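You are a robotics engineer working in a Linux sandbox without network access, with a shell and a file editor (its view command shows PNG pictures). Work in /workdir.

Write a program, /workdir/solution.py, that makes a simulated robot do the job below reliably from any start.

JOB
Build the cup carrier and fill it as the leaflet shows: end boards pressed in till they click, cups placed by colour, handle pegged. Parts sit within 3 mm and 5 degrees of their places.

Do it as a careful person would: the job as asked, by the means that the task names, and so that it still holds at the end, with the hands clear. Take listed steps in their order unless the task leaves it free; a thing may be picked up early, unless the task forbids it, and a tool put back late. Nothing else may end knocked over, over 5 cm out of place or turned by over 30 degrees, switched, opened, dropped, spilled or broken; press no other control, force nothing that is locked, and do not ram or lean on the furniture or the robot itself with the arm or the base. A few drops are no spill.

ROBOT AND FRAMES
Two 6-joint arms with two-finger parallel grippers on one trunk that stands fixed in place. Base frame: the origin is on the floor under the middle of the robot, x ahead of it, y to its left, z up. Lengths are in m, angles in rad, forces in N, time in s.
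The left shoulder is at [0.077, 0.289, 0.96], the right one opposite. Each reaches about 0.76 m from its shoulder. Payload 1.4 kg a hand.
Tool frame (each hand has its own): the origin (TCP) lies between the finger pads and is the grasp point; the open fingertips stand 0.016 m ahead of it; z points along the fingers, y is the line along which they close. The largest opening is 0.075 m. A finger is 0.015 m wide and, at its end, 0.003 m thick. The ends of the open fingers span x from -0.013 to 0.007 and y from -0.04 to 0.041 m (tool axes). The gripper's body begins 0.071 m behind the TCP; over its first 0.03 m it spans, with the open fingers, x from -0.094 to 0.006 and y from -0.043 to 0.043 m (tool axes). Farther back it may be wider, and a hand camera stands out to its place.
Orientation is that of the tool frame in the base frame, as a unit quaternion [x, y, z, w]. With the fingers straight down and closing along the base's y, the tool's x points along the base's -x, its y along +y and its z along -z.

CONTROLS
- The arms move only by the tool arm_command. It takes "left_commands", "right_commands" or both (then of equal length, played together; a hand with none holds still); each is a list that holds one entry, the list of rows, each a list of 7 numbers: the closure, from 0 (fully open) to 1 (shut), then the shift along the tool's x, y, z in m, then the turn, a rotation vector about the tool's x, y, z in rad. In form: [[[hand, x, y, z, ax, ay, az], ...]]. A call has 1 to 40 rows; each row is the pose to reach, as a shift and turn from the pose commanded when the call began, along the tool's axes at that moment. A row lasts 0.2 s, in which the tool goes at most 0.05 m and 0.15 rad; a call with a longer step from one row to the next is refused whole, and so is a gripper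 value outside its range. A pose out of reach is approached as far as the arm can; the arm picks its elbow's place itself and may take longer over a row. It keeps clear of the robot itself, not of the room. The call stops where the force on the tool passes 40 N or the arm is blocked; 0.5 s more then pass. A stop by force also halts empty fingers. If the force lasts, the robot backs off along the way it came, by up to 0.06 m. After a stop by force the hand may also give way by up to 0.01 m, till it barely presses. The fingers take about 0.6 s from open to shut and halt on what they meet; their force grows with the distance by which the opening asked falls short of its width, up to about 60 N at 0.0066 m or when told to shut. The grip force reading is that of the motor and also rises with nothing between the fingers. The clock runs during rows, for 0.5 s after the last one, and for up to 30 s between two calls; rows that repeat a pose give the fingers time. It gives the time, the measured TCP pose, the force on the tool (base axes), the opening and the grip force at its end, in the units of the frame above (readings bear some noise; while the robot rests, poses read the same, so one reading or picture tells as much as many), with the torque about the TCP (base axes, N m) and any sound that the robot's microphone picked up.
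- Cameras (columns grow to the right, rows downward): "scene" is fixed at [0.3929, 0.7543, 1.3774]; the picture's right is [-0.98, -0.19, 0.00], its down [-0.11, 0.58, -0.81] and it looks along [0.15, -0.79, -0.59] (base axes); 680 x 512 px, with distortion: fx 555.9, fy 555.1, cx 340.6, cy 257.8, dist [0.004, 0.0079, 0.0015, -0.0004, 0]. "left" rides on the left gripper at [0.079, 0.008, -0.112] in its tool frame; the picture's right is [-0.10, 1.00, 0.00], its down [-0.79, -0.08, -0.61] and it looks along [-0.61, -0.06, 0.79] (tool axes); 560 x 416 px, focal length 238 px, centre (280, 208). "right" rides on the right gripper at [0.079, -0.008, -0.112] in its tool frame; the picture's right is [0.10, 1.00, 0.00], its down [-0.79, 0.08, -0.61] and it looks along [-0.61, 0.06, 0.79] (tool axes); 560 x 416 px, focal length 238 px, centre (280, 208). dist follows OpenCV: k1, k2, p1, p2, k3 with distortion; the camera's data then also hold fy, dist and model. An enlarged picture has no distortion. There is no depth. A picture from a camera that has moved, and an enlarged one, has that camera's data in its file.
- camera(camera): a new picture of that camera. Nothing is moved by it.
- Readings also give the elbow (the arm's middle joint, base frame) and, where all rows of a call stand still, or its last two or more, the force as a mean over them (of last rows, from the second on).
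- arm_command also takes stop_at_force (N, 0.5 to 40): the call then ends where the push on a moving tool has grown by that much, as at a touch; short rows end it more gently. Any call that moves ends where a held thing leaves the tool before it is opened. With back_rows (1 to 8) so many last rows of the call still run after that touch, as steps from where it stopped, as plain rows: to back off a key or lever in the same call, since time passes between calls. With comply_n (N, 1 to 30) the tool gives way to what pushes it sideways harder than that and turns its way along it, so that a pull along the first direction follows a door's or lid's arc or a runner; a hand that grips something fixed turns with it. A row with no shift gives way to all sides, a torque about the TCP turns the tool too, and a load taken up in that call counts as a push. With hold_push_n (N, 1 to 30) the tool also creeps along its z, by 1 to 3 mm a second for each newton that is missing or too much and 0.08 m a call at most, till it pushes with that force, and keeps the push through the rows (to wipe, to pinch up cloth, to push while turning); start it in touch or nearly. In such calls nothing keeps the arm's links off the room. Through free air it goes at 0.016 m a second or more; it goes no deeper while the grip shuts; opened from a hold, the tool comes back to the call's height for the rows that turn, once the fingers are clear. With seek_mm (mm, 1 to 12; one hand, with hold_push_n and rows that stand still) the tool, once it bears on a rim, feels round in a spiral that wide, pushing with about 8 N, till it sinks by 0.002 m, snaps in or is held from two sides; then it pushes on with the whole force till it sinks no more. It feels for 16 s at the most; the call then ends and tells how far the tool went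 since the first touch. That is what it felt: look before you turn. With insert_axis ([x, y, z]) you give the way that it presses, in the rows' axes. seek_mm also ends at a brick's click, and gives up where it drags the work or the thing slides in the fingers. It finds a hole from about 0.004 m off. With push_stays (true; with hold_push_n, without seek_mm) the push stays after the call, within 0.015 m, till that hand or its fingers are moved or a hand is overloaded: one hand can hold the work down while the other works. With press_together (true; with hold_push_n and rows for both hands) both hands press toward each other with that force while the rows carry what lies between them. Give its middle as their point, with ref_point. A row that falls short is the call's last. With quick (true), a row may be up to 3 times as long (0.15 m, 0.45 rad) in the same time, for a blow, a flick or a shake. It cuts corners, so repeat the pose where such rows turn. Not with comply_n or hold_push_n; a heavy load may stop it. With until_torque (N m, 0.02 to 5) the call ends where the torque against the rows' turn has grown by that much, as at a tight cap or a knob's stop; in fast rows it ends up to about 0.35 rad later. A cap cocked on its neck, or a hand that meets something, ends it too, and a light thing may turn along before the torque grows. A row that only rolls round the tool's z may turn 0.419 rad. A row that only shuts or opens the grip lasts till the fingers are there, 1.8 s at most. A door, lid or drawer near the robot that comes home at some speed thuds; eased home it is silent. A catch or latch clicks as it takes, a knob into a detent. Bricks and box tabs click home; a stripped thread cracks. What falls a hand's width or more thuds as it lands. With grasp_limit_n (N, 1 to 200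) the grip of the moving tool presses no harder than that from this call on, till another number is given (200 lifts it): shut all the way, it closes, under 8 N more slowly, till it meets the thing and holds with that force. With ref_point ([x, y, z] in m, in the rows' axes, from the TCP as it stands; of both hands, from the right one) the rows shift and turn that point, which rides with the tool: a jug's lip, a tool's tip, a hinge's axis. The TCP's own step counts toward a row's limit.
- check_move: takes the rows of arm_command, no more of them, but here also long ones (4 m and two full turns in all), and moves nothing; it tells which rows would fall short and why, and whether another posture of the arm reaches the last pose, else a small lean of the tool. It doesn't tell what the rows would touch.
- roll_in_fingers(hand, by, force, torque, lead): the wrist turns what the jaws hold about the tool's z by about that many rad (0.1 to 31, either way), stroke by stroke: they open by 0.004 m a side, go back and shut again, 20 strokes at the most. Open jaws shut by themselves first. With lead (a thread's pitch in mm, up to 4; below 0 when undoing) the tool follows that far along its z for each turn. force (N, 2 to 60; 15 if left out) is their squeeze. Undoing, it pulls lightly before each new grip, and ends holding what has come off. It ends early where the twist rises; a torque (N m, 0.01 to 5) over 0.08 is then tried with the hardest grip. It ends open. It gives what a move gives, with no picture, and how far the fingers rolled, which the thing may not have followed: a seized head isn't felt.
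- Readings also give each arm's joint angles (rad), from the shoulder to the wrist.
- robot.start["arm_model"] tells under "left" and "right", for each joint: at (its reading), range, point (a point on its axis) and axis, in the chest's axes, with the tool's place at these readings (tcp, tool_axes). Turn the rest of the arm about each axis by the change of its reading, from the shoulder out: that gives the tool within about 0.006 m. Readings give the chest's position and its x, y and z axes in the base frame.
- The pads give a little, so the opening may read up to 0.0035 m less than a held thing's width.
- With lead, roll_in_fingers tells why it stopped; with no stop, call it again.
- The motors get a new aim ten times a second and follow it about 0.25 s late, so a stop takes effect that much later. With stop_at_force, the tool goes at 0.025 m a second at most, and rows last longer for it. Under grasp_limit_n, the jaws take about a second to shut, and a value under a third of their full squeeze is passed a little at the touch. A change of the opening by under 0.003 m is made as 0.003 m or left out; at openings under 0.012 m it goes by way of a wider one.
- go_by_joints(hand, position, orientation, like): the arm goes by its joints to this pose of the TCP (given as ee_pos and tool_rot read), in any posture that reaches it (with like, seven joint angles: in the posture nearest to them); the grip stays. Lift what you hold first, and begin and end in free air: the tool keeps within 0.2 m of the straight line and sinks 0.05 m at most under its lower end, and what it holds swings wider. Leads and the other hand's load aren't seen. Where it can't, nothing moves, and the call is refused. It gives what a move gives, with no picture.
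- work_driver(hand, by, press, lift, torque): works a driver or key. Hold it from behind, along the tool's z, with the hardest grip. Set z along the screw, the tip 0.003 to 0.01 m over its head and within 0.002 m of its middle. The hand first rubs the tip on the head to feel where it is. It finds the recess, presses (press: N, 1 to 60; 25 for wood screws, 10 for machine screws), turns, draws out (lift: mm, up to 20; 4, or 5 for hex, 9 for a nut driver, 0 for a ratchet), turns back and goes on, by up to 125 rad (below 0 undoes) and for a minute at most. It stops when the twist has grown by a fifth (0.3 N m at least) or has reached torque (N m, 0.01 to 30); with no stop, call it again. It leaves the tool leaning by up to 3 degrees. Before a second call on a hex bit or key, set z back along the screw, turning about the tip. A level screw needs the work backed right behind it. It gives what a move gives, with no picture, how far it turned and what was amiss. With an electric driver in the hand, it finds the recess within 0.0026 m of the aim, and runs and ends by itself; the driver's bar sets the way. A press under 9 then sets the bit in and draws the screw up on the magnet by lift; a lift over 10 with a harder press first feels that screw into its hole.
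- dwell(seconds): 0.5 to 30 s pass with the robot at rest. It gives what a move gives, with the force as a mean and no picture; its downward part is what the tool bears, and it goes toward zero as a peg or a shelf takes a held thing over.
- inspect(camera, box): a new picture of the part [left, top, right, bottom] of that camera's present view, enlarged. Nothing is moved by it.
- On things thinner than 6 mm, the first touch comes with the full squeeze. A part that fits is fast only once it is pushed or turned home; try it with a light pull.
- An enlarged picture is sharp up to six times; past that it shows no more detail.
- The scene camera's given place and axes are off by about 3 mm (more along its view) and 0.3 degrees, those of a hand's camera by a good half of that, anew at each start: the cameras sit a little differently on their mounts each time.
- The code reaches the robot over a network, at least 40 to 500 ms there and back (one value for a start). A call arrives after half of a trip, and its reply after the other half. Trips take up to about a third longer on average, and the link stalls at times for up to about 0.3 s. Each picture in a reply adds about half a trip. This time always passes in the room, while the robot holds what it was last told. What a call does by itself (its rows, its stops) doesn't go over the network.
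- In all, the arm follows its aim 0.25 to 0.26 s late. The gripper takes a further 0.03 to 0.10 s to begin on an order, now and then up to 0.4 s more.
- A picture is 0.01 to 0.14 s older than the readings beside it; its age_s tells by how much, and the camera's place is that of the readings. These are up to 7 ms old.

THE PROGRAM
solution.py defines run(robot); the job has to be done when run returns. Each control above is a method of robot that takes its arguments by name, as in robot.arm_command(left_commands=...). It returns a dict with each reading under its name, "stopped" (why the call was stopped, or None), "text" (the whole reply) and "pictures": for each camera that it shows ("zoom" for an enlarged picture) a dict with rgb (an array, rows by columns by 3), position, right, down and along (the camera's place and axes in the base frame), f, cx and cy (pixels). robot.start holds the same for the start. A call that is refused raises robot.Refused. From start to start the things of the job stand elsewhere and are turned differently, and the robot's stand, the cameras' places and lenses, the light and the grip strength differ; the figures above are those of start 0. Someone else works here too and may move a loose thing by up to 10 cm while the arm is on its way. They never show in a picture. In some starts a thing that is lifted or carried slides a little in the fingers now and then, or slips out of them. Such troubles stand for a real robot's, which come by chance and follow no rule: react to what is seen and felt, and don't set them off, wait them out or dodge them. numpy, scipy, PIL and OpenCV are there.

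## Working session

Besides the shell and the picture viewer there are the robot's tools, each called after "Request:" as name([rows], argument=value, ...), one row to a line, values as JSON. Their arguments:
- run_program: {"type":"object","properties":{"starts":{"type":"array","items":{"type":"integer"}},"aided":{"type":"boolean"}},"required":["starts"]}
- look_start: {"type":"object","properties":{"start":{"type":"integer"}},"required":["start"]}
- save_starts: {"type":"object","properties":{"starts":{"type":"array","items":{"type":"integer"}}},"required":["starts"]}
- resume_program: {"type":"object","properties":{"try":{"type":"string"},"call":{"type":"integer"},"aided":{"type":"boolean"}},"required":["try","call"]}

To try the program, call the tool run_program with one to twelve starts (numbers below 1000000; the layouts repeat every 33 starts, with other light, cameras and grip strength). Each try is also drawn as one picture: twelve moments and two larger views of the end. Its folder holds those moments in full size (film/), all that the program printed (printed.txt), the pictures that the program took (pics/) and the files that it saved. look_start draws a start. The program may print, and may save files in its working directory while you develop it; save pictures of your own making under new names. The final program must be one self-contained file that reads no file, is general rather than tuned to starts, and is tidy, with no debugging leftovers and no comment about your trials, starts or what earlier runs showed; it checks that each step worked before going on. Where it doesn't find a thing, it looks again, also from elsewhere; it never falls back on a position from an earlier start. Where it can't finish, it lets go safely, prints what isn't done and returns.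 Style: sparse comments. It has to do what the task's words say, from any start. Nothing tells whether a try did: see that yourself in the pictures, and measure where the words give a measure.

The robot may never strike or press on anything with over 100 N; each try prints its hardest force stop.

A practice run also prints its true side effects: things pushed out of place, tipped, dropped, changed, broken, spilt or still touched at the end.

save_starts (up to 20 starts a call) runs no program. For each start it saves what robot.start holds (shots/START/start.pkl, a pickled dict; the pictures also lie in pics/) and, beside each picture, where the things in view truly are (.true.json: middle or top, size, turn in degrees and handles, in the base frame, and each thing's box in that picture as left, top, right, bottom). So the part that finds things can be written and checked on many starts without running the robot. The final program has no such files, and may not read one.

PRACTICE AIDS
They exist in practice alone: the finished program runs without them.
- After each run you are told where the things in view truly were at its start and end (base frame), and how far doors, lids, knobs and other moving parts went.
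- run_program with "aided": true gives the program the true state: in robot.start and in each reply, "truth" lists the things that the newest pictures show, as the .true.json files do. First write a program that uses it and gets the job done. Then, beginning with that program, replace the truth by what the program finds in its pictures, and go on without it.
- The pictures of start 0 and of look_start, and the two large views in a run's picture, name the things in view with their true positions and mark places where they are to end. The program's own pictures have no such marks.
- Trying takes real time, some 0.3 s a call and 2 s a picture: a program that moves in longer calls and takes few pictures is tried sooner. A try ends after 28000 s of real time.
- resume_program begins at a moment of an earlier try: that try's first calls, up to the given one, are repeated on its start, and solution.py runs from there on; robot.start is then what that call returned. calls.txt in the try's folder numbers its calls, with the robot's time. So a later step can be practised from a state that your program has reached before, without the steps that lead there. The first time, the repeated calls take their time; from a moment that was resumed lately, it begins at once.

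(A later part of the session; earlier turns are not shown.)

```bash
cd /workdir/dev; cat src/l_handling.py
```

```text
# ---------------------------------------------------------------- taking, fitting and putting down

IN_HAND = np.array([3 * MM, 1 * MM, 3 * MM, 0.7 * DEG, 3 * DEG, 0.7 * DEG])
CUP_IN_HAND = np.array([2 * MM, 1 * MM, 2 * MM, 0.4 * DEG, 0.4 * DEG, 0.4 * DEG])
LOCKED = spread(0.3, 0.2, 0.2, 0.1)
LEANS = [turn(x=a * DEG) for a in (-5, 5)]


def relabel(part, T):
    """Gives a part another of the poses that it can't be told apart in."""
    spin, node = inv(part.world()) @ T, part if part.parent.seat is None else part.parent
    node.T = node.T @ spin
    if node.seat is not None:
        node.seat = node.seat @ spin


class Handling(Cell):
    def approach(self, part, hand, grasp, pick):
        """Brings the open hand over a part and looks at it, and at what is round it, from there."""
        relabel(part, pick.part)
        self.make_room(hand, pick.joints[[0, -1]])
        hand.open(grasp.wide)
        tips = apply(pick.part @ grasp.T, hull_at(grasp.wide))[:, 2].min()
        extra = max(corners(part)[:, 2].max() + 0.022 - tips - HOVER, 0)
        self.travel(hand, raised(hand, pick.joints[-1], extra))
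        self.look([(hand, np.vstack([corners(part) + 0.06 * d for d in (EX, EY, -EX, -EY)]))], part)
        hand.slide(pose((0.75 * HOVER + extra) * way_up(hand.tool.T)) @ part.world() @ grasp.T)
        self.look([(hand, corners(part))], part)
        if hand.joints_for(part.world() @ grasp.T)[1] < -0.08:
            raise Upset(f'the {part.name} is farther off than it seemed')

    def grip(self, part, hand, grasp, T, back):
        """Eases the open hand onto a part that is at T, and shuts it."""
        opening = (1 - hand.closure) * OPEN
        for distance, leeway in [(0.02, 1.5)] * 2 + [(0, 0)] + [(0, 1.3)] * 2 * (not grasp.fitting):
            target = pose(distance * back) @ T @ grasp.T
            miss = target[:3, 3] - hand.tool.T[:3, 3]
            if norm(np.cross(miss, back) if distance else miss) > leeway * MM:
                hand.slide(target, 0.25)
        spy('at', tw(inv(T @ grasp.T) @ hand.tool.T))  #DBG
        hand.shut(KINDS[part.shape].squeeze)
        spy('shut', hand.width, tw(inv(T @ grasp.T) @ hand.tool.T))  #DBG
        if abs(hand.width - grasp.width + MM) > 3.5 * MM:
            self.let_go(hand, opening, back)
            self.missed[part] += 1
            raise Upset(f'the {part.name} was missed', None if part.chain()[-1].name != 'foot' else part, 2)

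    def let_go(self, hand, width, back=None):
        hand.load = None
        hand.relax()
        hand.open(width)
        hand.slide(pose(HOVER * (way_up(hand.tool.T) if back is None else back)) @ hand.tool.T, 0.25)

    def hold(self, part, hand, grasp):
        off = twist(inv(hand.tool.T) @ part.world() @ grasp.T) * IN_PLANE
        part.parent = seated(untwist(off), hand.tool, CUP_IN_HAND if KINDS[part.shape] is CUP else IN_HAND)
        part.T, part.share, hand.load, hand.grasp = inv(grasp.T), 1.0, part, grasp
        self.fallen.discard(part)

    def check_hold(self, hand):
        """Where a look has shown that the part slid in the fingers, the plan has to be made anew."""
        part, slid = hand.load, untwist(twist(hand.load.parent.T) * IN_PLANE)
        if has_slid(slid, 8):
            self.hold(part, hand, Grasp(inv(slid @ part.T), hand.grasp.width / MM, 2, hand.grasp.fitting,
                                        spare=KINDS[part.shape].spare))
            raise Slid(f'the {part.name} slid in the fingers')

    def take(self, part, hand, grasp, pick):
        self.approach(part, hand, grasp, pick)
        self.grip(part, hand, grasp, part.world(), way_up(hand.tool.T))
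        self.hold(part, hand, grasp)
        hand.slide(shift(z=HOVER) @ hand.tool.T, free=False)

    def lower(self, hand, option):
        """Brings what the hand holds down onto the bare table."""
        part = hand.load
        self.make_room(hand, option.joints[[0, -1]])
        self.travel(hand, option.joints[-1])
        self.look([(hand, np.vstack([corners(part), corners(part, option.part)]))], part)
        self.check_hold(hand)
        for height in (0.015, 0.002):
            hand.slide(shift(z=height) @ option.part @ inv(part.world()) @ hand.tool.T, 0.2, free=height > 0.01)
        hand.press(-3.5 * EZ)

    def set_down(self, hand, option):
        part = hand.load
        self.lower(hand, option)
        heading = math.atan2(*part.world()[1::-1, 2]) if part.shape is PEG else yaw_of(option.part)
        part.parent = Node('foot', T=flat(*part.world()[:2, 3], heading), play=LOOSE)
        part.T = RESTS[part.shape][0][0]
        self.let_go(hand, hand.grasp.wide)
        self.look([(hand, corners(part))], part)

    def hand_over(self, giver, joints, grasp, spin, start):
        """Holds a part out in the air, where the other hand, coming from the joint angles `start`, takes it."""
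        part, taker = giver.load, self.other(giver)
        self.park(taker)
        self.travel(giver, joints)
        taker.open(grasp.wide)
        if not self.try_travel(taker, start):
            raise Upset(f'the {taker.name} hand has no clear way')
        for distance in (0.035, None):
            self.look([(hand, corners(part)) for hand in self.hands], part)
            if distance:
                taker.slide(part.world() @ spin @ grasp.T @ shift(z=-distance), 0.25)
        self.grip(part, taker, grasp, part.world() @ spin, -taker.tool.T[:3, 2])
        part.T = part.T @ spin
        self.hold(part, taker, grasp)
        self.let_go(giver, giver.grasp.wide, -giver.tool.T[:3, 2])
        self.park(giver)

    def drag(self, handle, hand, grasp, pick, stations):
        """Slides the carrier over the table through the stations, by one of its own parts."""
        foot = handle.chain()[-1]
        start = foot.T
        self.make_room(hand, hand.joints_for(stations @ inv(start) @ pick.part @ grasp.T)[0])
        self.approach(handle, hand, grasp, pick)
        self.grip(handle, hand, grasp, handle.world() @ upright(handle.parent), EZ)
        hold = inv(foot.T) @ hand.tool.T
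        tools = stations @ inv(start) @ foot.T @ hold
        try:
            hand.drive(hand.joints_for(tools)[0], 0.25, -3 * EZ, free=False)
            lag = levelled(tools[-1] @ inv(hold)) @ inv(levelled(hand.tool.T @ inv(hold)))
            spy('dragged', tw(inv(tools[-1]) @ hand.tool.T), hand.force)  #DBG
            hand.slide(between(tools[-1], lag @ tools[-1], 0.8), 0.2, -3 * EZ, free=False)
            spy('dragged', tw(inv(tools[-1]) @ hand.tool.T), hand.force)  #DBG
            hand.relax()
        finally:
            foot.T = levelled(hand.tool.T @ inv(hold))
            self.let_go(hand, grasp.narrow)
        self.look([(hand, corners(self.family(handle)[0]))], handle, LEANS[:2 * (handle.shape is LONG)])

    def sweep(self, part, hand, joints, T):
        """Draws the shut fingers through the joints, so that they bring a part to about T."""
        self.make_room(hand, joints)
        hand.open(0)
        self.travel(hand, joints[0])
        tools, was = np.array([hand.pose_at(q) for q in joints[1:]]), part.world()
        self.look([(hand, corners(part))], part)
        tools = pose(apply(part.world() @ inv(was), tools[0, :3, 3]) - tools[0, :3, 3]) @ tools
        for height in (0.022, 0):
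            hand.slide(shift(z=height) @ tools[0], 0.25)
        hand.drive(np.clip(hand.joints_for(tools[1:])[0], Q_LOW, Q_HIGH), 0.25, free=False)
        part.parent.T, self.missed[part] = T @ inv(part.T), 0
        hand.open(OPEN)
        self.find_again(part)


def misfit(part, goal=None):
    """How far each corner of a part, or each end of a round one's axis, is from its place, in that place's axes."""
    X = part.shape.corners * ([0, 0, 1] if len(KINDS[part.shape].turns) > 2 else 1)
    goal = part.parent.parent.world() @ part.parent.seat if goal is None else goal
    return apply(inv(goal) @ part.world(), X) - X


def upright(seat):
    """What would turn a seated part back to how it should stand, leaving it where it is."""
    return pose(r=(inv(seat.T) @ seat.seat)[:3, :3])


class Fitting:
    """Puts a part into its seat, or sets it right there, while the other hand looks on."""
    plunge, inside = 5 * MM, 4 * MM

    def __init__(self, cell, part, hand, grasp, seat):
        self.cell, self.part, self.hand, self.grasp, self.seat = cell, part, hand, grasp, seat
        self.kind, self.watched, self.lead = KINDS[part.shape], False, np.zeros(3)

    def goal(self, depth=0.0):
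        return self.seat.parent.world() @ self.seat.seat @ pose(-self.kind.way * depth)

    def inward(self):
        return self.goal()[:3, :3] @ self.kind.way

    def aim(self, depth, lead=0):
        hold = inv(self.part.world()) @ self.hand.tool.T if self.hand.load else self.grasp.T
        return self.goal(depth) @ pose(self.bias(depth) + lead) @ hold

    def bias(self, depth):
        """By how much the part is to be beside its line at this depth."""
        return np.zeros(3)

    def depth(self):
        return -(misfit(self.part, self.goal()) @ self.kind.way).mean()

    def stray(self, end=1):
        """By how much the corners of the leading end (1) or of the other one (-1) are off their lines."""
        shape, way = self.part.shape, self.kind.way
        off = misfit(self.part, self.goal())[end * (shape.corners - shape.centre) @ way > 0]
        return (off - self.bias(self.depth())) * (1 - abs(way))

    def aside(self):
        return norm(self.stray(), axis=1).max()

    def learn(self, miss):
        """A soft arm strays the same way each time, so the next move leads it the other way."""
        self.lead = np.clip(self.lead - miss, -5 * MM, 5 * MM)

    def sits(self):
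        return self.clicked() and norm(misfit(self.part), axis=1).max() < self.kind.leeway

    def clicked(self):
        return True

    def watch(self, depth):
        dots, hand = self.part.shape.dots, self.hand
        leading = dots[np.argsort(-dots @ self.kind.way)[:len(dots) // 4:len(dots) // 200 + 1]]
        joints = hand.joints_for(np.array([self.aim(depth + 0.01), self.aim(depth / 2), self.aim(0)]))[0]
        self.watched = self.cell.watch(self.cell.other(hand), apply(self.goal(depth), leading), [*joints, hand.q])

    def look(self, guesses=()):
        focus = np.vstack([corners(self.part), corners(self.part, self.goal())])
        hands = [self.hand, self.cell.other(self.hand)][:1 + self.watched]
        self.cell.look([(hand, focus) for hand in hands], self.part, guesses)
        self.note('seen', tw(self.part.parent.T if self.hand.load else np.eye(4)))  #DBG

    def note(self, word, *more):  #DBG
        spy('    ', word, tw(inv(self.goal()) @ self.part.world()), self.hand.force, *more)  #DBG

    def close_in(self, depth, aside, along, goes):
        """Small moves scatter, so they are repeated till the readings are near enough (mm)."""
        for _ in range(goes):
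            if self.aside() < aside * MM and abs(self.depth() - depth) < along * MM:
                break
            self.hand.slide(self.aim(depth), 0.15)
            self.note('again')  #DBG

    def line_up(self, depth):
        if self.aside() > 0.035:
            raise Upset(f'the {self.part.name} has strayed from its seat')
        self.hand.slide(self.aim(depth), 0.2)
        self.look()
        self.close_in(depth, 1.4, 3, 2)

    def enter(self, mouth, goes):
        """One go at an opening: line up, move in softly, and jiggle where the part stands on the rim."""
        self.line_up(mouth + 5 * MM)
        self.hand.slide(self.aim(mouth - self.plunge, self.lead), 0.15, free=False)
        self.note('in')  #DBG
        if self.depth() > mouth - self.inside:
            self.hand.shake(2.5 * self.inward(), min(1 + 0.1 * goes, 1.4))
            self.note('shaken')  #DBG
        if self.depth() > mouth - 2.5 * MM:
            self.learn(0.6 * self.stray().mean(0))

    def next_mouth(self, inside=None):
        """The opening that the part has yet to enter, or 0."""
        return max([0, *self.kind.mouths[self.kind.mouths < self.depth() + (inside or self.inside)]])

    def bring_home(self, goes):
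        hand, push = self.hand, self.kind.push
        hand.slide(self.aim(0), 0.15, free=False)
        self.note('down')  #DBG
        if self.depth() > 3 * MM:
            hand.shake(3 * self.inward())
        hand.press(min(push * (1 + 0.6 * goes), push + 3 * goes + 9 * (push < 30)) * self.inward())
        self.note('pressed')  #DBG
        hand.press(np.zeros(3))
        self.look()
        return abs(self.depth()) < 2 * MM and self.clicked()

    def insert(self):
        """Works the part through its openings; tells whether it is past the last of them."""
        goes, last = 0, None
        for _ in range(24):
            mouth = self.next_mouth()
            goes, last = goes + 1 if mouth == last else 0, mouth
            if goes > (7 if mouth else 3):
                break
            if not goes:
                self.lead = np.zeros(3)
            try:
                if mouth:
                    self.enter(mouth, goes)
                elif self.bring_home(goes):
                    break
            except Stopped:
                pass
        return not mouth

    def release(self):
        off = twist(inv(self.goal()) @ self.part.world())
        play = 1.5 * self.kind.play + np.r_[abs(self.kind.way), 0, 0, 0]
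        self.seat.T = self.seat.seat @ untwist(np.clip(off, -play, play))
        self.part.parent, self.part.T = self.seat, np.eye(4)
        self.cell.let_go(self.hand, self.grasp.narrow, -self.inward())
        self.look(LEANS[:2 * (self.part.shape is LONG)])
        spy('SITS', self.part.name, norm(misfit(self.part), axis=1).max())  #DBG

    def grip_again(self):
        T = self.part.world() @ upright(self.seat)
        self.cell.grip(self.part, self.hand, self.grasp, T, -self.inward())
        self.cell.hold(self.part, self.hand, self.grasp)
        self.look()

    def work(self):
        hand, sag = self.hand, self.hand.sag
        self.watch(self.kind.mouths[0] if hand.load else 0)
        self.look()
        if hand.load:
            self.cell.check_hold(hand)
        for goes in range(4):
            if not hand.load:
                if self.sits():
                    break
                self.grip_again()
            if not self.insert():
                raise Upset(f'the {self.part.name} does not go in')
            hand.sag = (sag + hand.sag) / 2
            self.release()
        return goes > 0

    def run(self):
        """Tells whether the part was touched. After a trouble it stays if it is well in, and is else drawn out."""
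        hand, hover = self.hand, self.kind.mouths[0] + 0.02
        joints = hand.joints_for(self.aim(hover))[0]
        self.cell.travel(hand, raised(hand, joints, 0.025) if hand.load and self.kind.way[2] else joints)
        hand.heard = ''
        try:
            return self.work()
        except Upset as upset:
            if hand.load and upset.lost is not hand.load:
                if self.depth() < self.kind.mouths[-1] - 6 * MM and self.aside() < 5 * MM:
                    self.release()
                elif self.depth() < hover - 8 * MM:
                    hand.slide(pose((self.depth() - hover) * self.inward()) @ hand.tool.T, 0.2, free=False)
            raise


class CrossFitting(Fitting):
    def slats(self):
        return [n for n in self.cell.family(self.seat) if n.shape is LONG]

    def bias(self, depth):
        """The long slats may lean, so their tops are met half way."""
        offsets = [wrap(apply(inv(self.goal()) @ n.world(), [0, 0, 0.029])[0], PITCH * MM) for n in self.slats()]
        return EX * (min(offsets) + max(offsets)) / 2 * (depth > 0.012)

    def release(self):
        for slat in self.slats():
            slat.parent.play = np.minimum(slat.parent.play, self.kind.play)
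        super().release()


class EndFitting(Fitting):
    def clicked(self):
        if 'snap' in self.hand.heard:
            self.cell.clicked.add(self.part)
            for slat in (n for n in self.cell.family(self.seat) if n.shape in (LONG, CROSS)):
                slat.parent.play = LOCKED
        return self.part in self.cell.clicked


class CupFitting(Fitting):
    plunge = 10 * MM

    def bias(self, depth):
        """It comes down clear of the end board."""
        return self.seat.seat[0, :3] * -0.11 * self.seat.seat[0, 3] * (depth > 0.055)

    def bring_home(self, goes):
        if self.depth() > 6 * MM:
            self.line_up(4 * MM)
        self.close_in(0.3 * MM, 0.8, 1.2, 8)
        self.look()
        return self.aside() < (1.1 + 0.2 * goes) * MM and self.depth() < 2 * MM


class BarFitting(Fitting):
    plunge, inside = 14 * MM, 9 * MM

    def enter(self, mouth, goes):
        if not goes:
            self.watch(mouth)
        super().enter(mouth, goes)
        self.look()

    def bring_home(self, goes):
        self.hand.slide(self.aim(0), 0.15)
        if self.depth() > 3 * MM:
            self.hand.shake(3 * self.inward())
        self.close_in(0, 3, 0.7, 6)
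        self.look()
        return abs(self.depth()) < MM


def slanting(grasp):
    return grasp.T[2, 2] > -0.85


class PegFitting(Fitting):
    """A peg is a push fit and would turn in slanting fingers, so these only start it, if others can take over."""

    def __init__(self, cell, part, hand, grasp, seat):
        super().__init__(cell, part, hand, grasp, seat)
        grasps = [g for _, g in reach(cell.spaces(part), PEG, [self.goal()], True)]
        self.enough = 0.0185 if slanting(grasp) and not all(map(slanting, grasps)) else 0.7 * MM

    def bias(self, depth):
        """On its way in it takes the bar to the middle."""
        return self.seat.seat[0, :3] * -misfit(self.seat.parent)[:, 0].mean() * (depth < 0.012)

    def sits(self):
        return self.depth() < self.enough + 0.8 * MM and norm(self.bias(self.enough)) < KINDS[BAR].leeway

    def enter(self, mouth, goes):
        super().enter(mouth, goes)
        self.look()

    def next_mouth(self):
        """It sticks as soon as its tip is in."""
        return super().next_mouth(0.5 * MM if self.aside() < 1.8 * MM else None)

    def bring_home(self, goes):
        """It goes in bit by bit, under a push that grows only while it stands still."""
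        hand, push = self.hand, 4
        hand.shut(200)
        for k in range(40):
            before = self.depth()
            if before < self.enough - goes * 0.3 * MM or push > (30 if before < 0.019 else 18):
                break
            hand.slide(self.aim(max(before - 3 * MM, 0), self.lead), 0.15, push * self.inward(), free=False)
            self.note('step', push, self.lead * 1e3)  #DBG
            self.learn(0.4 * self.stray(-1).mean(0))
            push += 2 * (before - self.depth() < 1.2 * MM)
            if k % 4 == 3:
                self.look()
        if self.enough < MM:
            hand.press(min(push + 4 + 3 * goes, 33) * self.inward())
        hand.press(np.zeros(3))
        self.look()
        if self.depth() < 1.5 * MM:
            self.centre_bar()
        return self.depth() < self.enough + 0.6 * MM

    def centre_bar(self):
        bar, hand = self.seat.parent, self.hand
        along = bar.world()[:3, 0]
        for least in (1.4 * MM, 0.9 * MM, 0.9 * MM):
            off = (self.part.world() - self.goal())[:3, 3] @ along + misfit(bar)[:, 0].mean()
            if abs(off) < least:
                break
            hand.slide(pose(-off * along) @ hand.tool.T, 0.15)
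            self.note('centred', off)  #DBG


def fit_in(cell, part, hand, grasp, seat):
    fittings = {CROSS: CrossFitting, END: EndFitting, BAR: BarFitting, PEG: PegFitting,
                **dict.fromkeys(CUPS.values(), CupFitting)}
    return fittings.get(part.shape, Fitting)(cell, part, hand, grasp, seat).run()
```

```bash
cd /workdir/dev; sed -n 1,290p src/m_job.py
```

```text
# ---------------------------------------------------------------- the job

DETOUR = 8
EASY, POOR = 4.5, 11


def unhandiness(places):
    """How badly the carrier stands for the steps to come: it is best near the robot, and crosswise."""
    x, y, askew = places[..., 0, 3], places[..., 1, 3], np.arcsin(np.minimum(abs(places[..., 0, 0]), 1))
    return 40 * np.maximum(x - 0.38, 0) + 20 * abs(y) + 5 * np.maximum(askew - 0.25, 0)


def hooks(bearing, side):
    """Poses, in the bar's axes, of shut fingers behind its end, and how poor a hold each of them has."""
    hull = hull_at(0)
    for heading, lean, roll in itertools.product(range(-45, 46, 15), (10, 20, 30, 37, 43, 48, 53, 57), (0, -50, 50, -70, 70)):
        tool = hanging(0, 0, 0, bearing + heading, lean) @ turn(z=roll * DEG)
        X = apply(tool, hull)
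        for bite, behind in ((0.013, 0.015), (0.007, 0.011)):
            tips = X[X[:, 2] < X[:, 2].min() + bite]
            if norm(tips[:, :2], axis=1).max() < 0.05:
                x, y, _ = tips[np.argmin(side * tips[:, 1])]
                yield (shift(-0.103 - x, side * behind - y, 0.008 - bite - X[:, 2].min()) @ tool,
                       8 * tool[1, 2] ** 2 + abs(roll) / 30 + 400 * (0.013 - bite))


def pushers(X, middle, way):
    """Poses of shut fingers just behind a part that has the points X, and how poorly each of them would push it."""
    lane = X[abs((X - middle) @ np.cross(EZ, way)) < 0.008]
    rear = lane[lane @ way < (lane @ way).min() + 0.012]
    hull, tools, costs = hull_at(0), [], []
    for heading, lean, roll in itertools.product(range(-120, 121, 20), (0, 15, 30, 45), range(-90, 91, 30)):
        tool = hanging(0, 0, 0, heading, lean) @ turn(z=roll * DEG)
        H = apply(tool, hull)
        tip = H[H[:, 2].argmin()]
        for low in {rear[:, 2].min() + MM, max(rear[:, 2].min() + MM, rear[:, 2].max() - 0.008)}:
            front = max(H[H[:, 2] < tip[2] + rear[:, 2].max() - low] - tip, key=way.dot, default=np.zeros(3))
            spot = middle + way * ((rear - middle) @ way).min() - way * (0.01 + front @ way)
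            tools.append(pose(np.r_[spot[:2], low] - tip) @ tool)
            costs.append(150 * norm(front[:2]) + 60 * (low - rear[:, 2].min()) + 2 * (1 - abs(tool[:3, 1] @ way)))
    return np.array(tools), np.array(costs)


class Job(Handling):
    def __init__(self, robot):
        super().__init__(robot)
        self.steps, self.lost, self.off, self.drags = [], [], {}, 0
        self.troubles, self.mends = Counter(), Counter()

    def begin(self):
        base = Node('base', BASE)
        views = survey(self.hands, base) or survey(self.hands, base)
        if not views:
            raise Failed('the base was not found')
        self.base = loose('base', BASE, base.T)
        stock = Stock(views, self.base)
        self.things, self.stock, self.bounds = stock.things, stock.all, stock.bounds
        self.steps = [stock.plates[:3], stock.plates[3:5], stock.plates[5:], stock.cups, [stock.bar], stock.pegs]
        self.cups, self.bar, self.pegs = stock.cups, stock.bar, stock.pegs

    def host(self, shape):
        return self.bar if shape is PEG else self.base

    def fitted(self, part):
        return part.chain()[-1] is self.base.parent

    def vacant(self, shape):
        taken = [n.world()[:3, 3] for n in self.family(self.base) if n.shape is shape]
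        host = self.host(shape)
        frame = host.world() if self.fitted(host) else self.base.world() @ PLACES[BAR][0]
        return [T for T in frame @ np.array(PLACES[shape]) if all(norm(T[:3, 3] - p) > 0.015 for p in taken)]

    def picks(self, part):
        for hand in self.hands:
            if hand.load is part:
                return {(hand, hand.grasp): Option(part.world(), None, 0)}
        return reach(self.spaces(part), part.shape, [part.world()])

    def puts(self, part):
        return reach(self.spaces(part), part.shape, self.vacant(part.shape), True)

    def prospects(self, places, parts, picks):
        """For each place of the carrier, what it would cost to fill each seat of these parts."""
        to_base, costs = inv(self.base.world()), []
        around = tree_of(*(apply(to_base, n.dots()) for n in self.family(self.base)))
        for shape in dict.fromkeys(part.shape for part in parts):
            keys = [(hand, grasp) for hand in self.hands for grasp in KINDS[shape].grasps if grasp.fitting]
            partners = {key: DETOUR for key in keys if shape in RESTS}
            for part, key in itertools.product(parts, keys):
                if part.shape is shape and key in picks[part]:
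                    partners[key] = min(partners.get(key, np.inf), picks[part][key].cost)
            costs += [outlook(places, shape, to_base @ T, partners, around) for T in self.vacant(shape)]
        return np.minimum(costs, 30)

    def plan_drag(self, parts, picks):
        """A way to slide the carrier to where the parts go in more easily, if that is worth it."""
        carrier, start, next_up = self.family(self.base), self.base.parent.T, parts
        filled, ahead = any(n in carrier for n in self.cups), parts[0].shape in (LONG, CROSS, END)
        if parts[0] in self.cups and not filled:
            parts = parts + [n for n in (self.bar, *self.pegs) if n in self.things]
            picks = {**picks, **{n: self.picks(n) for n in parts if n not in picks}}

        def hindrance():
            return 20 * (not self.puts(parts[0])) + 20 * (not any(map(self.picks, next_up)))

        def rate(places):
            return self.prospects(places, parts, picks).sum(0) + ahead * unhandiness(places)

        costs = self.prospects(start[None], parts, picks)[:, 0]
        now = costs.sum() + hindrance()
        easy = costs.max() < 14 and now < EASY * len(parts) and ahead * unhandiness(start) < 4
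        if easy or filled and now < costs.sum() + 1 and costs.max() < 20:
            return None
        return self.best_drag(rate, hindrance, now + ahead * unhandiness(start) - 2.5 - 0.15 * len(carrier))

    def plan_way(self, part, lane):
        """A way to slide the carrier clear of a part and of the points that an arm passes on its way there."""
        def rate(places):
            gaps = tree.query(np.einsum('pij,kj->pki', places[:, :3, :3], body) + places[:, None, :3, 3], 1, 0, 2, 0.03)[0]
            return unhandiness(places) + 1000 * np.maximum(0.025 - gaps.min(1), 0)

        start, tree = self.base.parent.T, tree_of(lane, part.dots())
        body = apply(inv(start), np.vstack([n.dots()[::17] for n in self.family(self.base)]))
        beside = norm(apply(inv(start), part.dots())[:, :2] / BASE.hi[:2], np.inf, axis=1).min() > 1.02
        return self.best_drag(rate, lambda: 0, rate(start[None])[0] - 1) if beside else None

    def best_drag(self, rate, hindrance, limit):
        """The drag that costs least, if under the limit: by `rate` for a place, and `hindrance` once there."""
        carrier, foot = self.family(self.base), self.base.parent
        handles = [n for n in carrier if n.shape is END] or [n for n in carrier if n.shape is LONG]
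        start, outline = foot.T, sparse(BASE.dots, 0.012)
        floor = Floor([n for n in self.things if n not in carrier], self.bounds)
        least = min(0.012, floor.room(start[None], outline)[0] - 2 * MM)
        yaws = yaw_of(start) + np.arange(-105, 106, 15) * DEG
        places = floor.places([[0.32, -0.12], [0.58, 0.13]], 0.02, yaws, outline, 0.014)
        if not handles or not len(places):
            return None
        moves = np.array([twist(inv(start) @ T) for T in places])
        costs = rate(places) + 4 * norm(moves[:, :2], axis=1) + 0.4 * abs(moves[:, 5])
        grips = [(handle, *key, pick) for handle in handles
                 for key, pick in reach(self.spaces(handle), handle.shape, [handle.world()]).items() if key[1].fitting]
        spaces, best = {hand: self.space(hand, carrier, False) for hand in self.hands}, (limit, None)
        for k in np.argsort(costs):
            if costs[k] > best[0] - 0.5:
                break
            stations = np.array([between(start, places[k], s) for s in np.linspace(0, 1, 13)])
            if floor.room(stations, outline).min() < least:
                continue
            ways = []
            for handle, hand, grasp, pick in grips:
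                tools = stations @ inv(start) @ pick.part @ grasp.T
                joints, cost = awkwardness(hand, np.vstack([tools, [shift(z=HOVER) @ tools[-1]]]))
                ways.append((costs[k] + 0.3 * (cost + pick.cost + grasp.cost), joints,
                             (handle, hand, grasp, pick, stations)))
            for cost, joints, plan in sorted(ways, key=first):
                if cost < best[0] and spaces[plan[1]].passes(joints[::3], hull_at(plan[2].width), 0.012):
                    foot.T = places[k]
                    best = min(best, (cost + hindrance(), plan), key=first)
                    foot.T = start
                    break
        spy('drag', round(limit, 1), round(best[0], 1), best[1] and (tw(start), tw(best[1][-1][-1]), best[1][0].name, best[1][1].name))  #DBG
        return best[1]

    def plan_relay(self, part, picks, puts, shunned=None):
        """A spot on the table to which one grasp can bring the part and from which another can put it in."""
        if part.shape not in RESTS or not picks or not puts:
            return np.inf, None, None, None, None
        rest = RESTS[part.shape][0][0]
        yaws = np.arange(0, max(RESTS[part.shape][0][2], 1), 20) * DEG
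        floor = Floor([n for n in self.things if n is not part], self.bounds)
        places = floor.places([[0.22, -0.52], [0.62, 0.53]], 0.03, yaws, sparse(apply(rest, part.shape.dots), 0.015), 0.025)
        costs = sum(outlook(places, part.shape, rest, {key: o.cost for key, o in ends.items()}) for ends in (picks, puts))
        costs = costs + 3 * norm(places[:, :2, 3] - part.middle()[:2], axis=1)
        if shunned:
            costs[tree_of(shunned.dots()).query(places[:, :3, 3])[0] < 0.17] = np.inf
        spaces, best, tried = self.spaces(part), (np.inf, None, None, None, None), []
        for k in np.argsort(costs):
            if costs[k] > best[0] - 1 or costs[k] == np.inf or len(tried) > 40:
                break
            if all(norm(places[k] - T) > 0.05 for T in tried):
                tried.append(places[k])
                there = reach(spaces, part.shape, [places[k] @ rest], only={*picks, *puts})
                cost, *plan = pair(picks, there)
                best = min(best, (cost + pair(there, puts)[0], *plan), key=first)
        return best

    def plan_handover(self, giver):
        """A pose in which to hold a part out, and the grasp with which the other hand takes it there."""
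        part, taker, puts = giver.load, self.other(giver), self.puts(giver.load)
        kind, hold = KINDS[part.shape], inv(part.world()) @ giver.tool.T
        random, backs = np.random.default_rng(self.troubles.total()), np.array([shift(z=-k * 0.04) for k in range(3)])
        poses = np.tile(np.eye(4), (30000, 1, 1))
        poses[:, :3, :3] = Rotation.from_quat(random.normal(size=(len(poses), 4))).as_matrix()
        poses[:, :3, 3] = random.uniform([0.3, -0.1, 0.88], [0.52, 0.1, 1.05], (len(poses), 3))
        poses = poses @ pose(-part.shape.centre)
        giving, costs = awkwardness(giver, poses[:, None] @ hold @ backs[:2])
        poses, giving, costs = (a[np.argsort(costs)[:2500]] for a in (poses, giving, costs))
        fingers, plans = tree_of(apply(hold, hull_at(giver.grasp.wide))), []
        for grasp, spin in itertools.product(kind.grasps + kind.odd_grasps[2::16], kind.turns[::len(kind.turns) // 8 or 1]):
            gap = min(nearest(fingers, apply(spin @ grasp.T @ back, hull_at(grasp.wide))) for back in backs[:2])
            if gap > 0.014:
                taking, total = awkwardness(taker, poses[:, None] @ spin @ grasp.T @ backs)
                total += costs + grasp.cost + tightness(gap - 0.008)
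                total += puts[taker, grasp].cost if (taker, grasp) in puts else 2 * DETOUR + 3 * (not grasp.fitting)
                plans += [(total[k], giving[k], grasp, spin, taking[k]) for k in np.argsort(total)[:25]]
        near, clear = self.space(taker, [part], False), self.space(giver, shy=False)
        for cost, joints, grasp, spin, taking in sorted(plans, key=first)[:1500]:
            hull, load = hull_at(grasp.wide), np.vstack([hull_at(giver.grasp.wide), apply(inv(hold), part.shape.dots)])
            near.other, near.shyness = tree_of(*(n.dots() for n in giver.ghost(joints[0]))), 0
            if (cost < np.inf and near.apart(taking[-1], hull) > 0.029 and clear.gap(joints[0], load) > 0.025
                    and min(near.gap(q, hull) for q in taking) > 0.013):
                spy('handover', round(cost, 1), tw(grasp.T), joints[0], taking[0])  #DBG
                return joints[0], grasp, spin, taking[-1]
        return None

    def plan_rake(self, bar):
        """A stroke of shut fingers that swings one end of a far bar toward the robot."""
        if bar is not self.bar or bar in self.fallen:
            return None
        floor, outline = Floor([n for n in self.things if n is not bar], self.bounds), sparse(BAR.dots, 0.01)
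        spaces, hull, best = self.spaces(bar), hull_at(0), (np.inf, None)
        for space, T, angle in itertools.product(spaces, alike(BAR, [bar.world()]), (15, 28, 42)):
            hand = space.hand
            shoulder = apply(inv(T), hand.limbs[0].T[:3, 3])
            side = -np.sign(shoulder[1])
            swings = [T @ shift(x=0.05) @ turn(z=side * a * DEG) @ shift(x=-0.05) for a in np.linspace(0, angle, 5)]
            if floor.room(np.array(swings[1:]), outline).min() < 0.006:
                continue
            after = min([12] + [o.cost + key[1].cost for key, o in reach(spaces, BAR, swings[-1:]).items()])
            after += 25 * norm(apply(swings[-1], [-0.1, 0, 0]) - hand.limbs[0].T[:3, 3])
            for tool, cost in hooks(math.atan2(-shoulder[1], -0.1 - shoulder[0]) / DEG, side):
                tools = [pose((S @ tool)[:3, 3], (T @ tool)[:3, :3]) for S in swings]
                away = shift(*(side * 0.012 * swings[-1][:3, 1])) @ tools[-1]
                joints, strain = awkwardness(hand, np.array([shift(z=HOVER) @ tools[0], *tools, away, shift(z=HOVER) @ away]))
                if cost + strain + after < best[0] and min(space.gap(q, hull, 0) for q in joints) > 0.008:
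                    best = cost + strain + after, (hand, joints, swings[-1])
        spy('rake', round(best[0], 1), best[1] and (tw(bar.world()), tw(best[1][2]), best[1][0].name, best[1][1][1]))  #DBG
        return best[1]

    def shift_carrier(self, plan):
        self.drags += 1
        self.drag(*plan)
        if any(map(self.fitted, self.cups)):
            self.touch_up()

    def put(self, hand, option, seat):
        self.make_room(hand, option.joints)
        fit_in(self, hand.load, hand, hand.grasp, seat)
        self.drags = 0

    def set_right(self, part):
        """Goes back to a part that seems not to be home in its seat; tells whether it had to be touched."""
        seat = part.parent
        goal = seat.parent.world() @ seat.seat
        options = reach(self.spaces(part), part.shape, [goal], True)
        if not options:
            return False
        hand, grasp = min(options, key=lambda k: k[1].cost + options[k].cost + 20 * (part.shape is PEG and slanting(k[1])))
        relabel(part, part.world() @ inv(goal) @ options[hand, grasp].part)
        self.make_room(hand, options[hand, grasp].joints)
        hand.open(grasp.narrow)
        return fit_in(self, part, hand, grasp, seat)

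    def review(self):
        """Looks at the whole carrier with both hands, and notes how far each part is off its place."""
        carrier = self.family(self.base)
        tops = np.vstack([apply(n.world(), n.shape.dots[n.shape.facing[:, 2] > 0.9][::15])
                          for n in carrier if n.shape.hue != 'wood'])
        hands = [hand for hand in self.hands if self.watch(hand, tops, [self.other(hand).q])] or self.hands
        self.look([(hand, np.vstack([corners(n) for n in carrier])) for hand in hands], self.base)
        self.off = {n: norm(misfit(n), axis=1).max() for n in carrier[1:]}
        spy('review', [(n.name, round(d / MM, 1)) for n, d in self.off.items()])  #DBG

    def mend(self, parts):
        """Sets right the first of the parts that a closer look finds off its place; tells whether there was one."""
        for part in parts:
            part = self.pegs[0] if part is self.bar and self.fitted(self.pegs[0]) else part
            self.mends[part] += 1
            if self.mends[part] <= 4 and self.set_right(part):
                return True
        return False

    def touch_up(self):
        self.review()
        while self.mend([n for n in self.off if self.off[n] > KINDS[n.shape].leeway + 0.2 * MM]):
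            self.review()

    def count(self, trouble):
        """How often a trouble has come since the last part went in."""
        key = trouble, sum(map(len, self.left()))
```

```bash
cd /workdir/dev; sed -n 290,560p src/m_job.py
```

```text
        key = trouble, sum(map(len, self.left()))
        self.troubles[key] += 1
        if self.troubles[key] > 6:
            raise Failed(f'{trouble}, time and again')
        return self.troubles[key]

    def renew_hold(self, hand, anyhow=True):
        """Gets another grasp on a held part, by way of the table or of the other hand."""
        part = hand.load
        goes = self.count(f'the {part.name} is held amiss')
        *_, option = self.plan_relay(part, self.picks(part), self.puts(part))
        if option:
            self.set_down(hand, option)
        elif goes != 4 and (plan := self.plan_handover(hand)):
            self.hand_over(hand, *plan)
        elif anyhow:
            self.put_aside(hand)
            raise Upset(f'the {part.name} had to be put aside', part)

    def any_hold(self, part):
        """The best (cost, hand, grasp, pick) by which a part can be taken at all."""
        kind = KINDS[part.shape]
        for grasps, without in ((kind.grasps, [part]), (kind.close_grasps, [part]), (kind.odd_grasps, [])):
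            if picks := reach(self.spaces(*without), part.shape, [part.world()], grasps=grasps):
                return min(((key[1].cost + pick.cost, *key, pick) for key, pick in picks.items()), key=first)
        return np.inf, None, None, None

    def plan_push(self, part, way, far):
        """The best (cost, hand, joints) with which shut fingers push a part so far along a level way."""
        tools, costs = pushers(part.dots(), part.middle(), way)
        steps = [HOVER * EZ, *np.outer(np.linspace(0, far + 0.01, 5), way), far * way, far * way + HOVER * EZ]
        plans, hull = [], hull_at(0)
        for space, shy in zip(self.spaces(part), self.spaces()):
            joints, strain = awkwardness(space.hand, np.array([pose(step) for step in steps]) @ tools[:, None])
            for k in np.argsort(costs + strain)[:min(60, np.isfinite(strain).sum())]:
                if min(shy.gap(q, hull, 0) for q in joints[k, :2]) > 0.006:
                    gap = min(space.gap(q, hull, 0) for q in joints[k])
                    plans.append((costs[k] + strain[k] + tightness(gap), space.hand, joints[k]))
        return min(plans, key=first, default=(np.inf, None, None))

    def plan_nudge(self, part, limit):
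        """A push that takes a loose part to where the cost of taking it is under the limit."""
        others, X, foot = [n for n in self.things if n is not part], part.dots(), part.parent
        relief, tree, start, best = Relief(others), tree_of(*(n.dots() for n in others)), foot.T, (limit, None)
        for angle, far in itertools.product(range(0, 360, 45), (0.035, 0.07)):
            way = turn(z=yaw_of(part.world()) + angle * DEG)[:3, 0]
            moved = X + np.linspace(0, far, 8)[:, None, None] * way
            sunk, middle = (relief.under(moved) < -3 * MM).mean(1), (part.middle() + far * way)[:2]
            if sunk.max() > sunk[0] + 0.015 or min(*(middle - self.bounds[0]), *(self.bounds[1] - middle)) < 0.05:
                continue
            cost, hand, joints = self.plan_push(part, way, far)
            cost = 0.3 * cost + 15 * far + 30 * max(norm(abs(middle) - [0.06, 0.3]) - 0.5, 0)
            if cost < best[0]:
                foot.T = pose(far * way) @ start
                cost += min(self.any_hold(part)[0], 30 - 300 * np.minimum(tree.query(moved[-1])[0], 0.04).mean())
                spy('nudge', angle, far, round(cost, 1), hand.name)  #DBG
                best = min(best, (cost, (hand, joints, part.world())), key=first)
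                foot.T = start
        return best[1]

    def blocker(self, part):
        """A peg, or else the carrier, that keeps a part from being taken or raked, and the points that the arm passes."""
        things, pegs = self.things, [n for n in self.pegs if n in self.things and not self.fitted(n) and n is not part]
        try:
            for node in sorted(pegs, key=lambda n: norm(n.middle() - part.middle())) + [self.base]:
                self.things = [n for n in self.things if n not in self.family(node)]
                cost, hand, _, pick = self.any_hold(part)
                if way := (hand, pick.joints) if cost < POOR else self.plan_rake(part):
                    return node, np.vstack([n.dots() for q in way[1] for n in way[0].ghost(q)])
            return None, None
        finally:
            self.things = things

    def clear_way(self, part):
        """Moves what keeps the hands from a part; tells whether there was such a thing."""
        node, lane = self.blocker(part)
        if node is self.base and self.drags < 3 and (plan := self.plan_way(part, lane)):
            self.shift_carrier(plan)
            return True
        if node in self.pegs:
            self.count('a peg lies in the way')
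            _, hand, grasp, pick, put = self.plan_relay(node, self.picks(node), self.puts(node), part)
            if hand:
                self.take(node, hand, grasp, pick)
                self.set_down(hand, put)
                return True
        return False

    def rake(self, part):
        if plan := self.plan_rake(part):
            self.count('the bar lies too far off')
            self.sweep(part, *plan)
        return bool(plan)

    def fetch(self, parts):
        """Where the parts lie badly, one is raked nearer, given room, pushed into the open or taken in any way at all."""
        holds = {part: self.any_hold(part) for part in parts}
        part = min(holds, key=lambda p: holds[p][0])
        cost, hand, grasp, pick = holds[part]
        spy('SALVAGE', part.name, cost, hand and (hand.name, tw(grasp.T), pick.gap, pick.cost))  #DBG
        if self.rake(part) or cost > POOR and self.clear_way(part):
            return
        cost += 4 * self.missed[part]
        if cost > POOR and self.family(part) == [part] and (plan := self.plan_nudge(part, cost)):
            self.count(f'the {part.name} lies badly')
            self.sweep(part, *plan)
        elif hand:
            self.take(part, hand, grasp, pick)
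        else:
            raise Failed(f'the {part.name} is out of reach')

    def beyond_reach(self, part):
        keys = dict.fromkeys(itertools.product(self.hands, KINDS[part.shape].grasps), 0)
        return outlook(part.parent.T[None], part.shape, part.T, keys)[0] == np.inf

    def choose(self, picks, puts):
        """The part to go on with, the plan for it, and whether that leads straight to its seat."""
        plans = {part: pair(picks[part], puts[part]) for part in picks}
        part = min(plans, key=lambda p: plans[p][0] + 5 * (p.shape.hue == 'white'))
        best = part, plans[part], True
        for p in picks if plans[part][0] > 11 else ():
            relay = self.plan_relay(p, picks[p], puts[p])
            if relay[0] + 1 < best[1][0]:
                best = p, relay, False
        return best

    def advance(self, parts):
        """Does the next thing that brings one of these parts nearer to its seat."""
        held = [hand.load for hand in self.hands if hand.load]
        if not any(part in self.things for part in parts):
            self.find_again(parts[0])
        parts = [part for part in parts if part in self.things]
        urgent = held or [part for part in parts if part in self.fallen]
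        bar_is_loose = self.bar in self.things and self.family(self.bar) == [self.bar]
        if not urgent and bar_is_loose and self.beyond_reach(self.bar) and self.rake(self.bar):
            return None
        picks = {part: self.picks(part) for part in urgent or parts}
        if not any(picks.values()):
            return self.fetch(picks)
        if not urgent and self.drags < 4 and (plan := self.plan_drag(parts, picks)):
            return self.shift_carrier(plan)
        puts = {part: self.puts(part) for part in picks}
        part, (cost, hand, grasp, pick, put), direct = self.choose(picks, puts)
        if hand is None or part not in parts:
            if held:
                return self.renew_hold(next(iter(picks[part]))[0])
            if not puts[part] and not urgent:
                raise Failed(f'the place of the {part.name} is out of reach')
            return self.fetch(picks)
        spy('PLAN', part.name, hand.name, direct, round(cost, 1), tw(grasp.T), pick.gap, put.gap, put.joints[0])  #DBG
        host = self.host(part.shape)
        seat = seated(inv(host.world()) @ put.part, host, KINDS[part.shape].play)
        if not held:
            self.take(part, hand, grasp, pick)
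        if direct:
            self.put(hand, put, seat)
            if part in self.cups and all(map(self.fitted, self.cups)):
                self.touch_up()
        else:
            self.set_down(hand, put)

    def recover(self, upset):
        """Notes what is lost; where the same trouble keeps coming, the hands make a fresh start."""
        goes = self.count(str(upset))
        if upset.lost and goes >= upset.patience:
            self.lost.append(upset.lost)
        for hand in self.hands:
            if hand.load in self.lost:
                self.empty(hand)
            elif goes > 1 and not hand.load:
                self.park(hand)
        for hand in self.hands:
            if hand.load and goes in (2, 4) and not self.lost and not isinstance(upset, Slid):
                self.renew_hold(hand, goes > 2)

    def left(self):
        return [[part for part in step if not self.fitted(part)] for step in self.steps]

    def proceed(self):
        """Does one more thing; tells whether that was the last."""
        while self.lost:
            self.find_again(self.lost[0])
            self.lost = [n for n in self.lost if n is not self.lost[0]]
        proud = [n for n in self.family(self.base)[1:] if -(misfit(n) @ KINDS[n.shape].way).mean() > 2.5 * MM]
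        if not any(hand.load for hand in self.hands) and self.mend(proud):
            return False
        if parts := next(filter(None, self.left()), None):
            self.advance(parts)
        else:
            self.touch_up()
        return not parts

    def work(self):
        upset = None
        for _ in range(90):
            checkpoint(self)  #DBG
            try:
                if upset:
                    upset, last = None, upset
                    self.recover(last)
                if self.proceed():
                    return
            except Upset as trouble:
                print(trouble)
                spy('UPSET', trouble)  #DBG
                upset = trouble
        raise Failed('it takes too many goes')

    def put_aside(self, hand):
        """Lowers what a hand still holds onto a free spot of the table, and lets go."""
        floor = Floor([n for n in self.things if n is not hand.load], self.bounds)
        X = hand.load.dots() - hand.tool.T[:3, 3]
        outline = sparse(X, 0.015)
        places = floor.places([[0.25, -0.5], [0.6, 0.5]], 0.03, [0], outline, 0.03).reshape(-1, 4, 4)
        tools = np.array([pose(T[:3, 3] - EZ * X[:, 2].min(), hand.tool.T[:3, :3]) for T in places]).reshape(-1, 4, 4)
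        joints, cost = awkwardness(hand, np.stack([tools, shift(z=HOVER) @ tools], 1))
        cost -= 80 * np.minimum(floor.room(places, outline), 0.08)
        for k in np.argsort(cost)[:min(10, np.isfinite(cost).sum())]:
            if self.space(hand).gap(joints[k, 0], hull_at(OPEN)) > 0.01:
                self.travel(hand, joints[k, 1])
                hand.slide(tools[k], 0.2)
                break
        self.empty(hand)

    def finish(self, reviewed):
        """Leaves the hands empty and clear, and says what isn't done."""
        for hand, tidy in itertools.product(self.hands, (self.put_aside, self.empty, self.park)):
            try:
                if hand.load or tidy == self.park:
                    tidy(hand)
            except (Failed, hand.robot.Refused) as trouble:
                print(trouble)
        missing = [part for parts in self.left() for part in parts]
        faults = {'not put in': [part.name for part in missing] if self.steps else ['everything'],
                  'not clicked in': [n.name for n in self.things if n.shape is END and n not in (*self.clicked, *missing)],
                  'off its place': [f'{part.name} by {d / MM:.1f} mm' for part, d in self.off.items() if d > 3 * MM]}
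        for fault, names in faults.items():
            if names:
                print(f'{fault}:', ', '.join(names))
        if not any(faults.values()):
            print('the carrier is built, filled and pegged' if reviewed else 'the last check is not done')

    def empty(self, hand):
        part = hand.load
        part.parent, part.T = Node('foot', T=part.world(), play=LOOSE), np.eye(4)
        self.let_go(hand, min(OPEN, hand.grasp.width + 0.02))


def run(robot):
    job = Job(robot)
    try:
        job.begin()
        job.work()
    except (Failed, robot.Refused) as trouble:
        print('giving up:', trouble)
        job.finish(False)
    else:
        job.finish(True)
```

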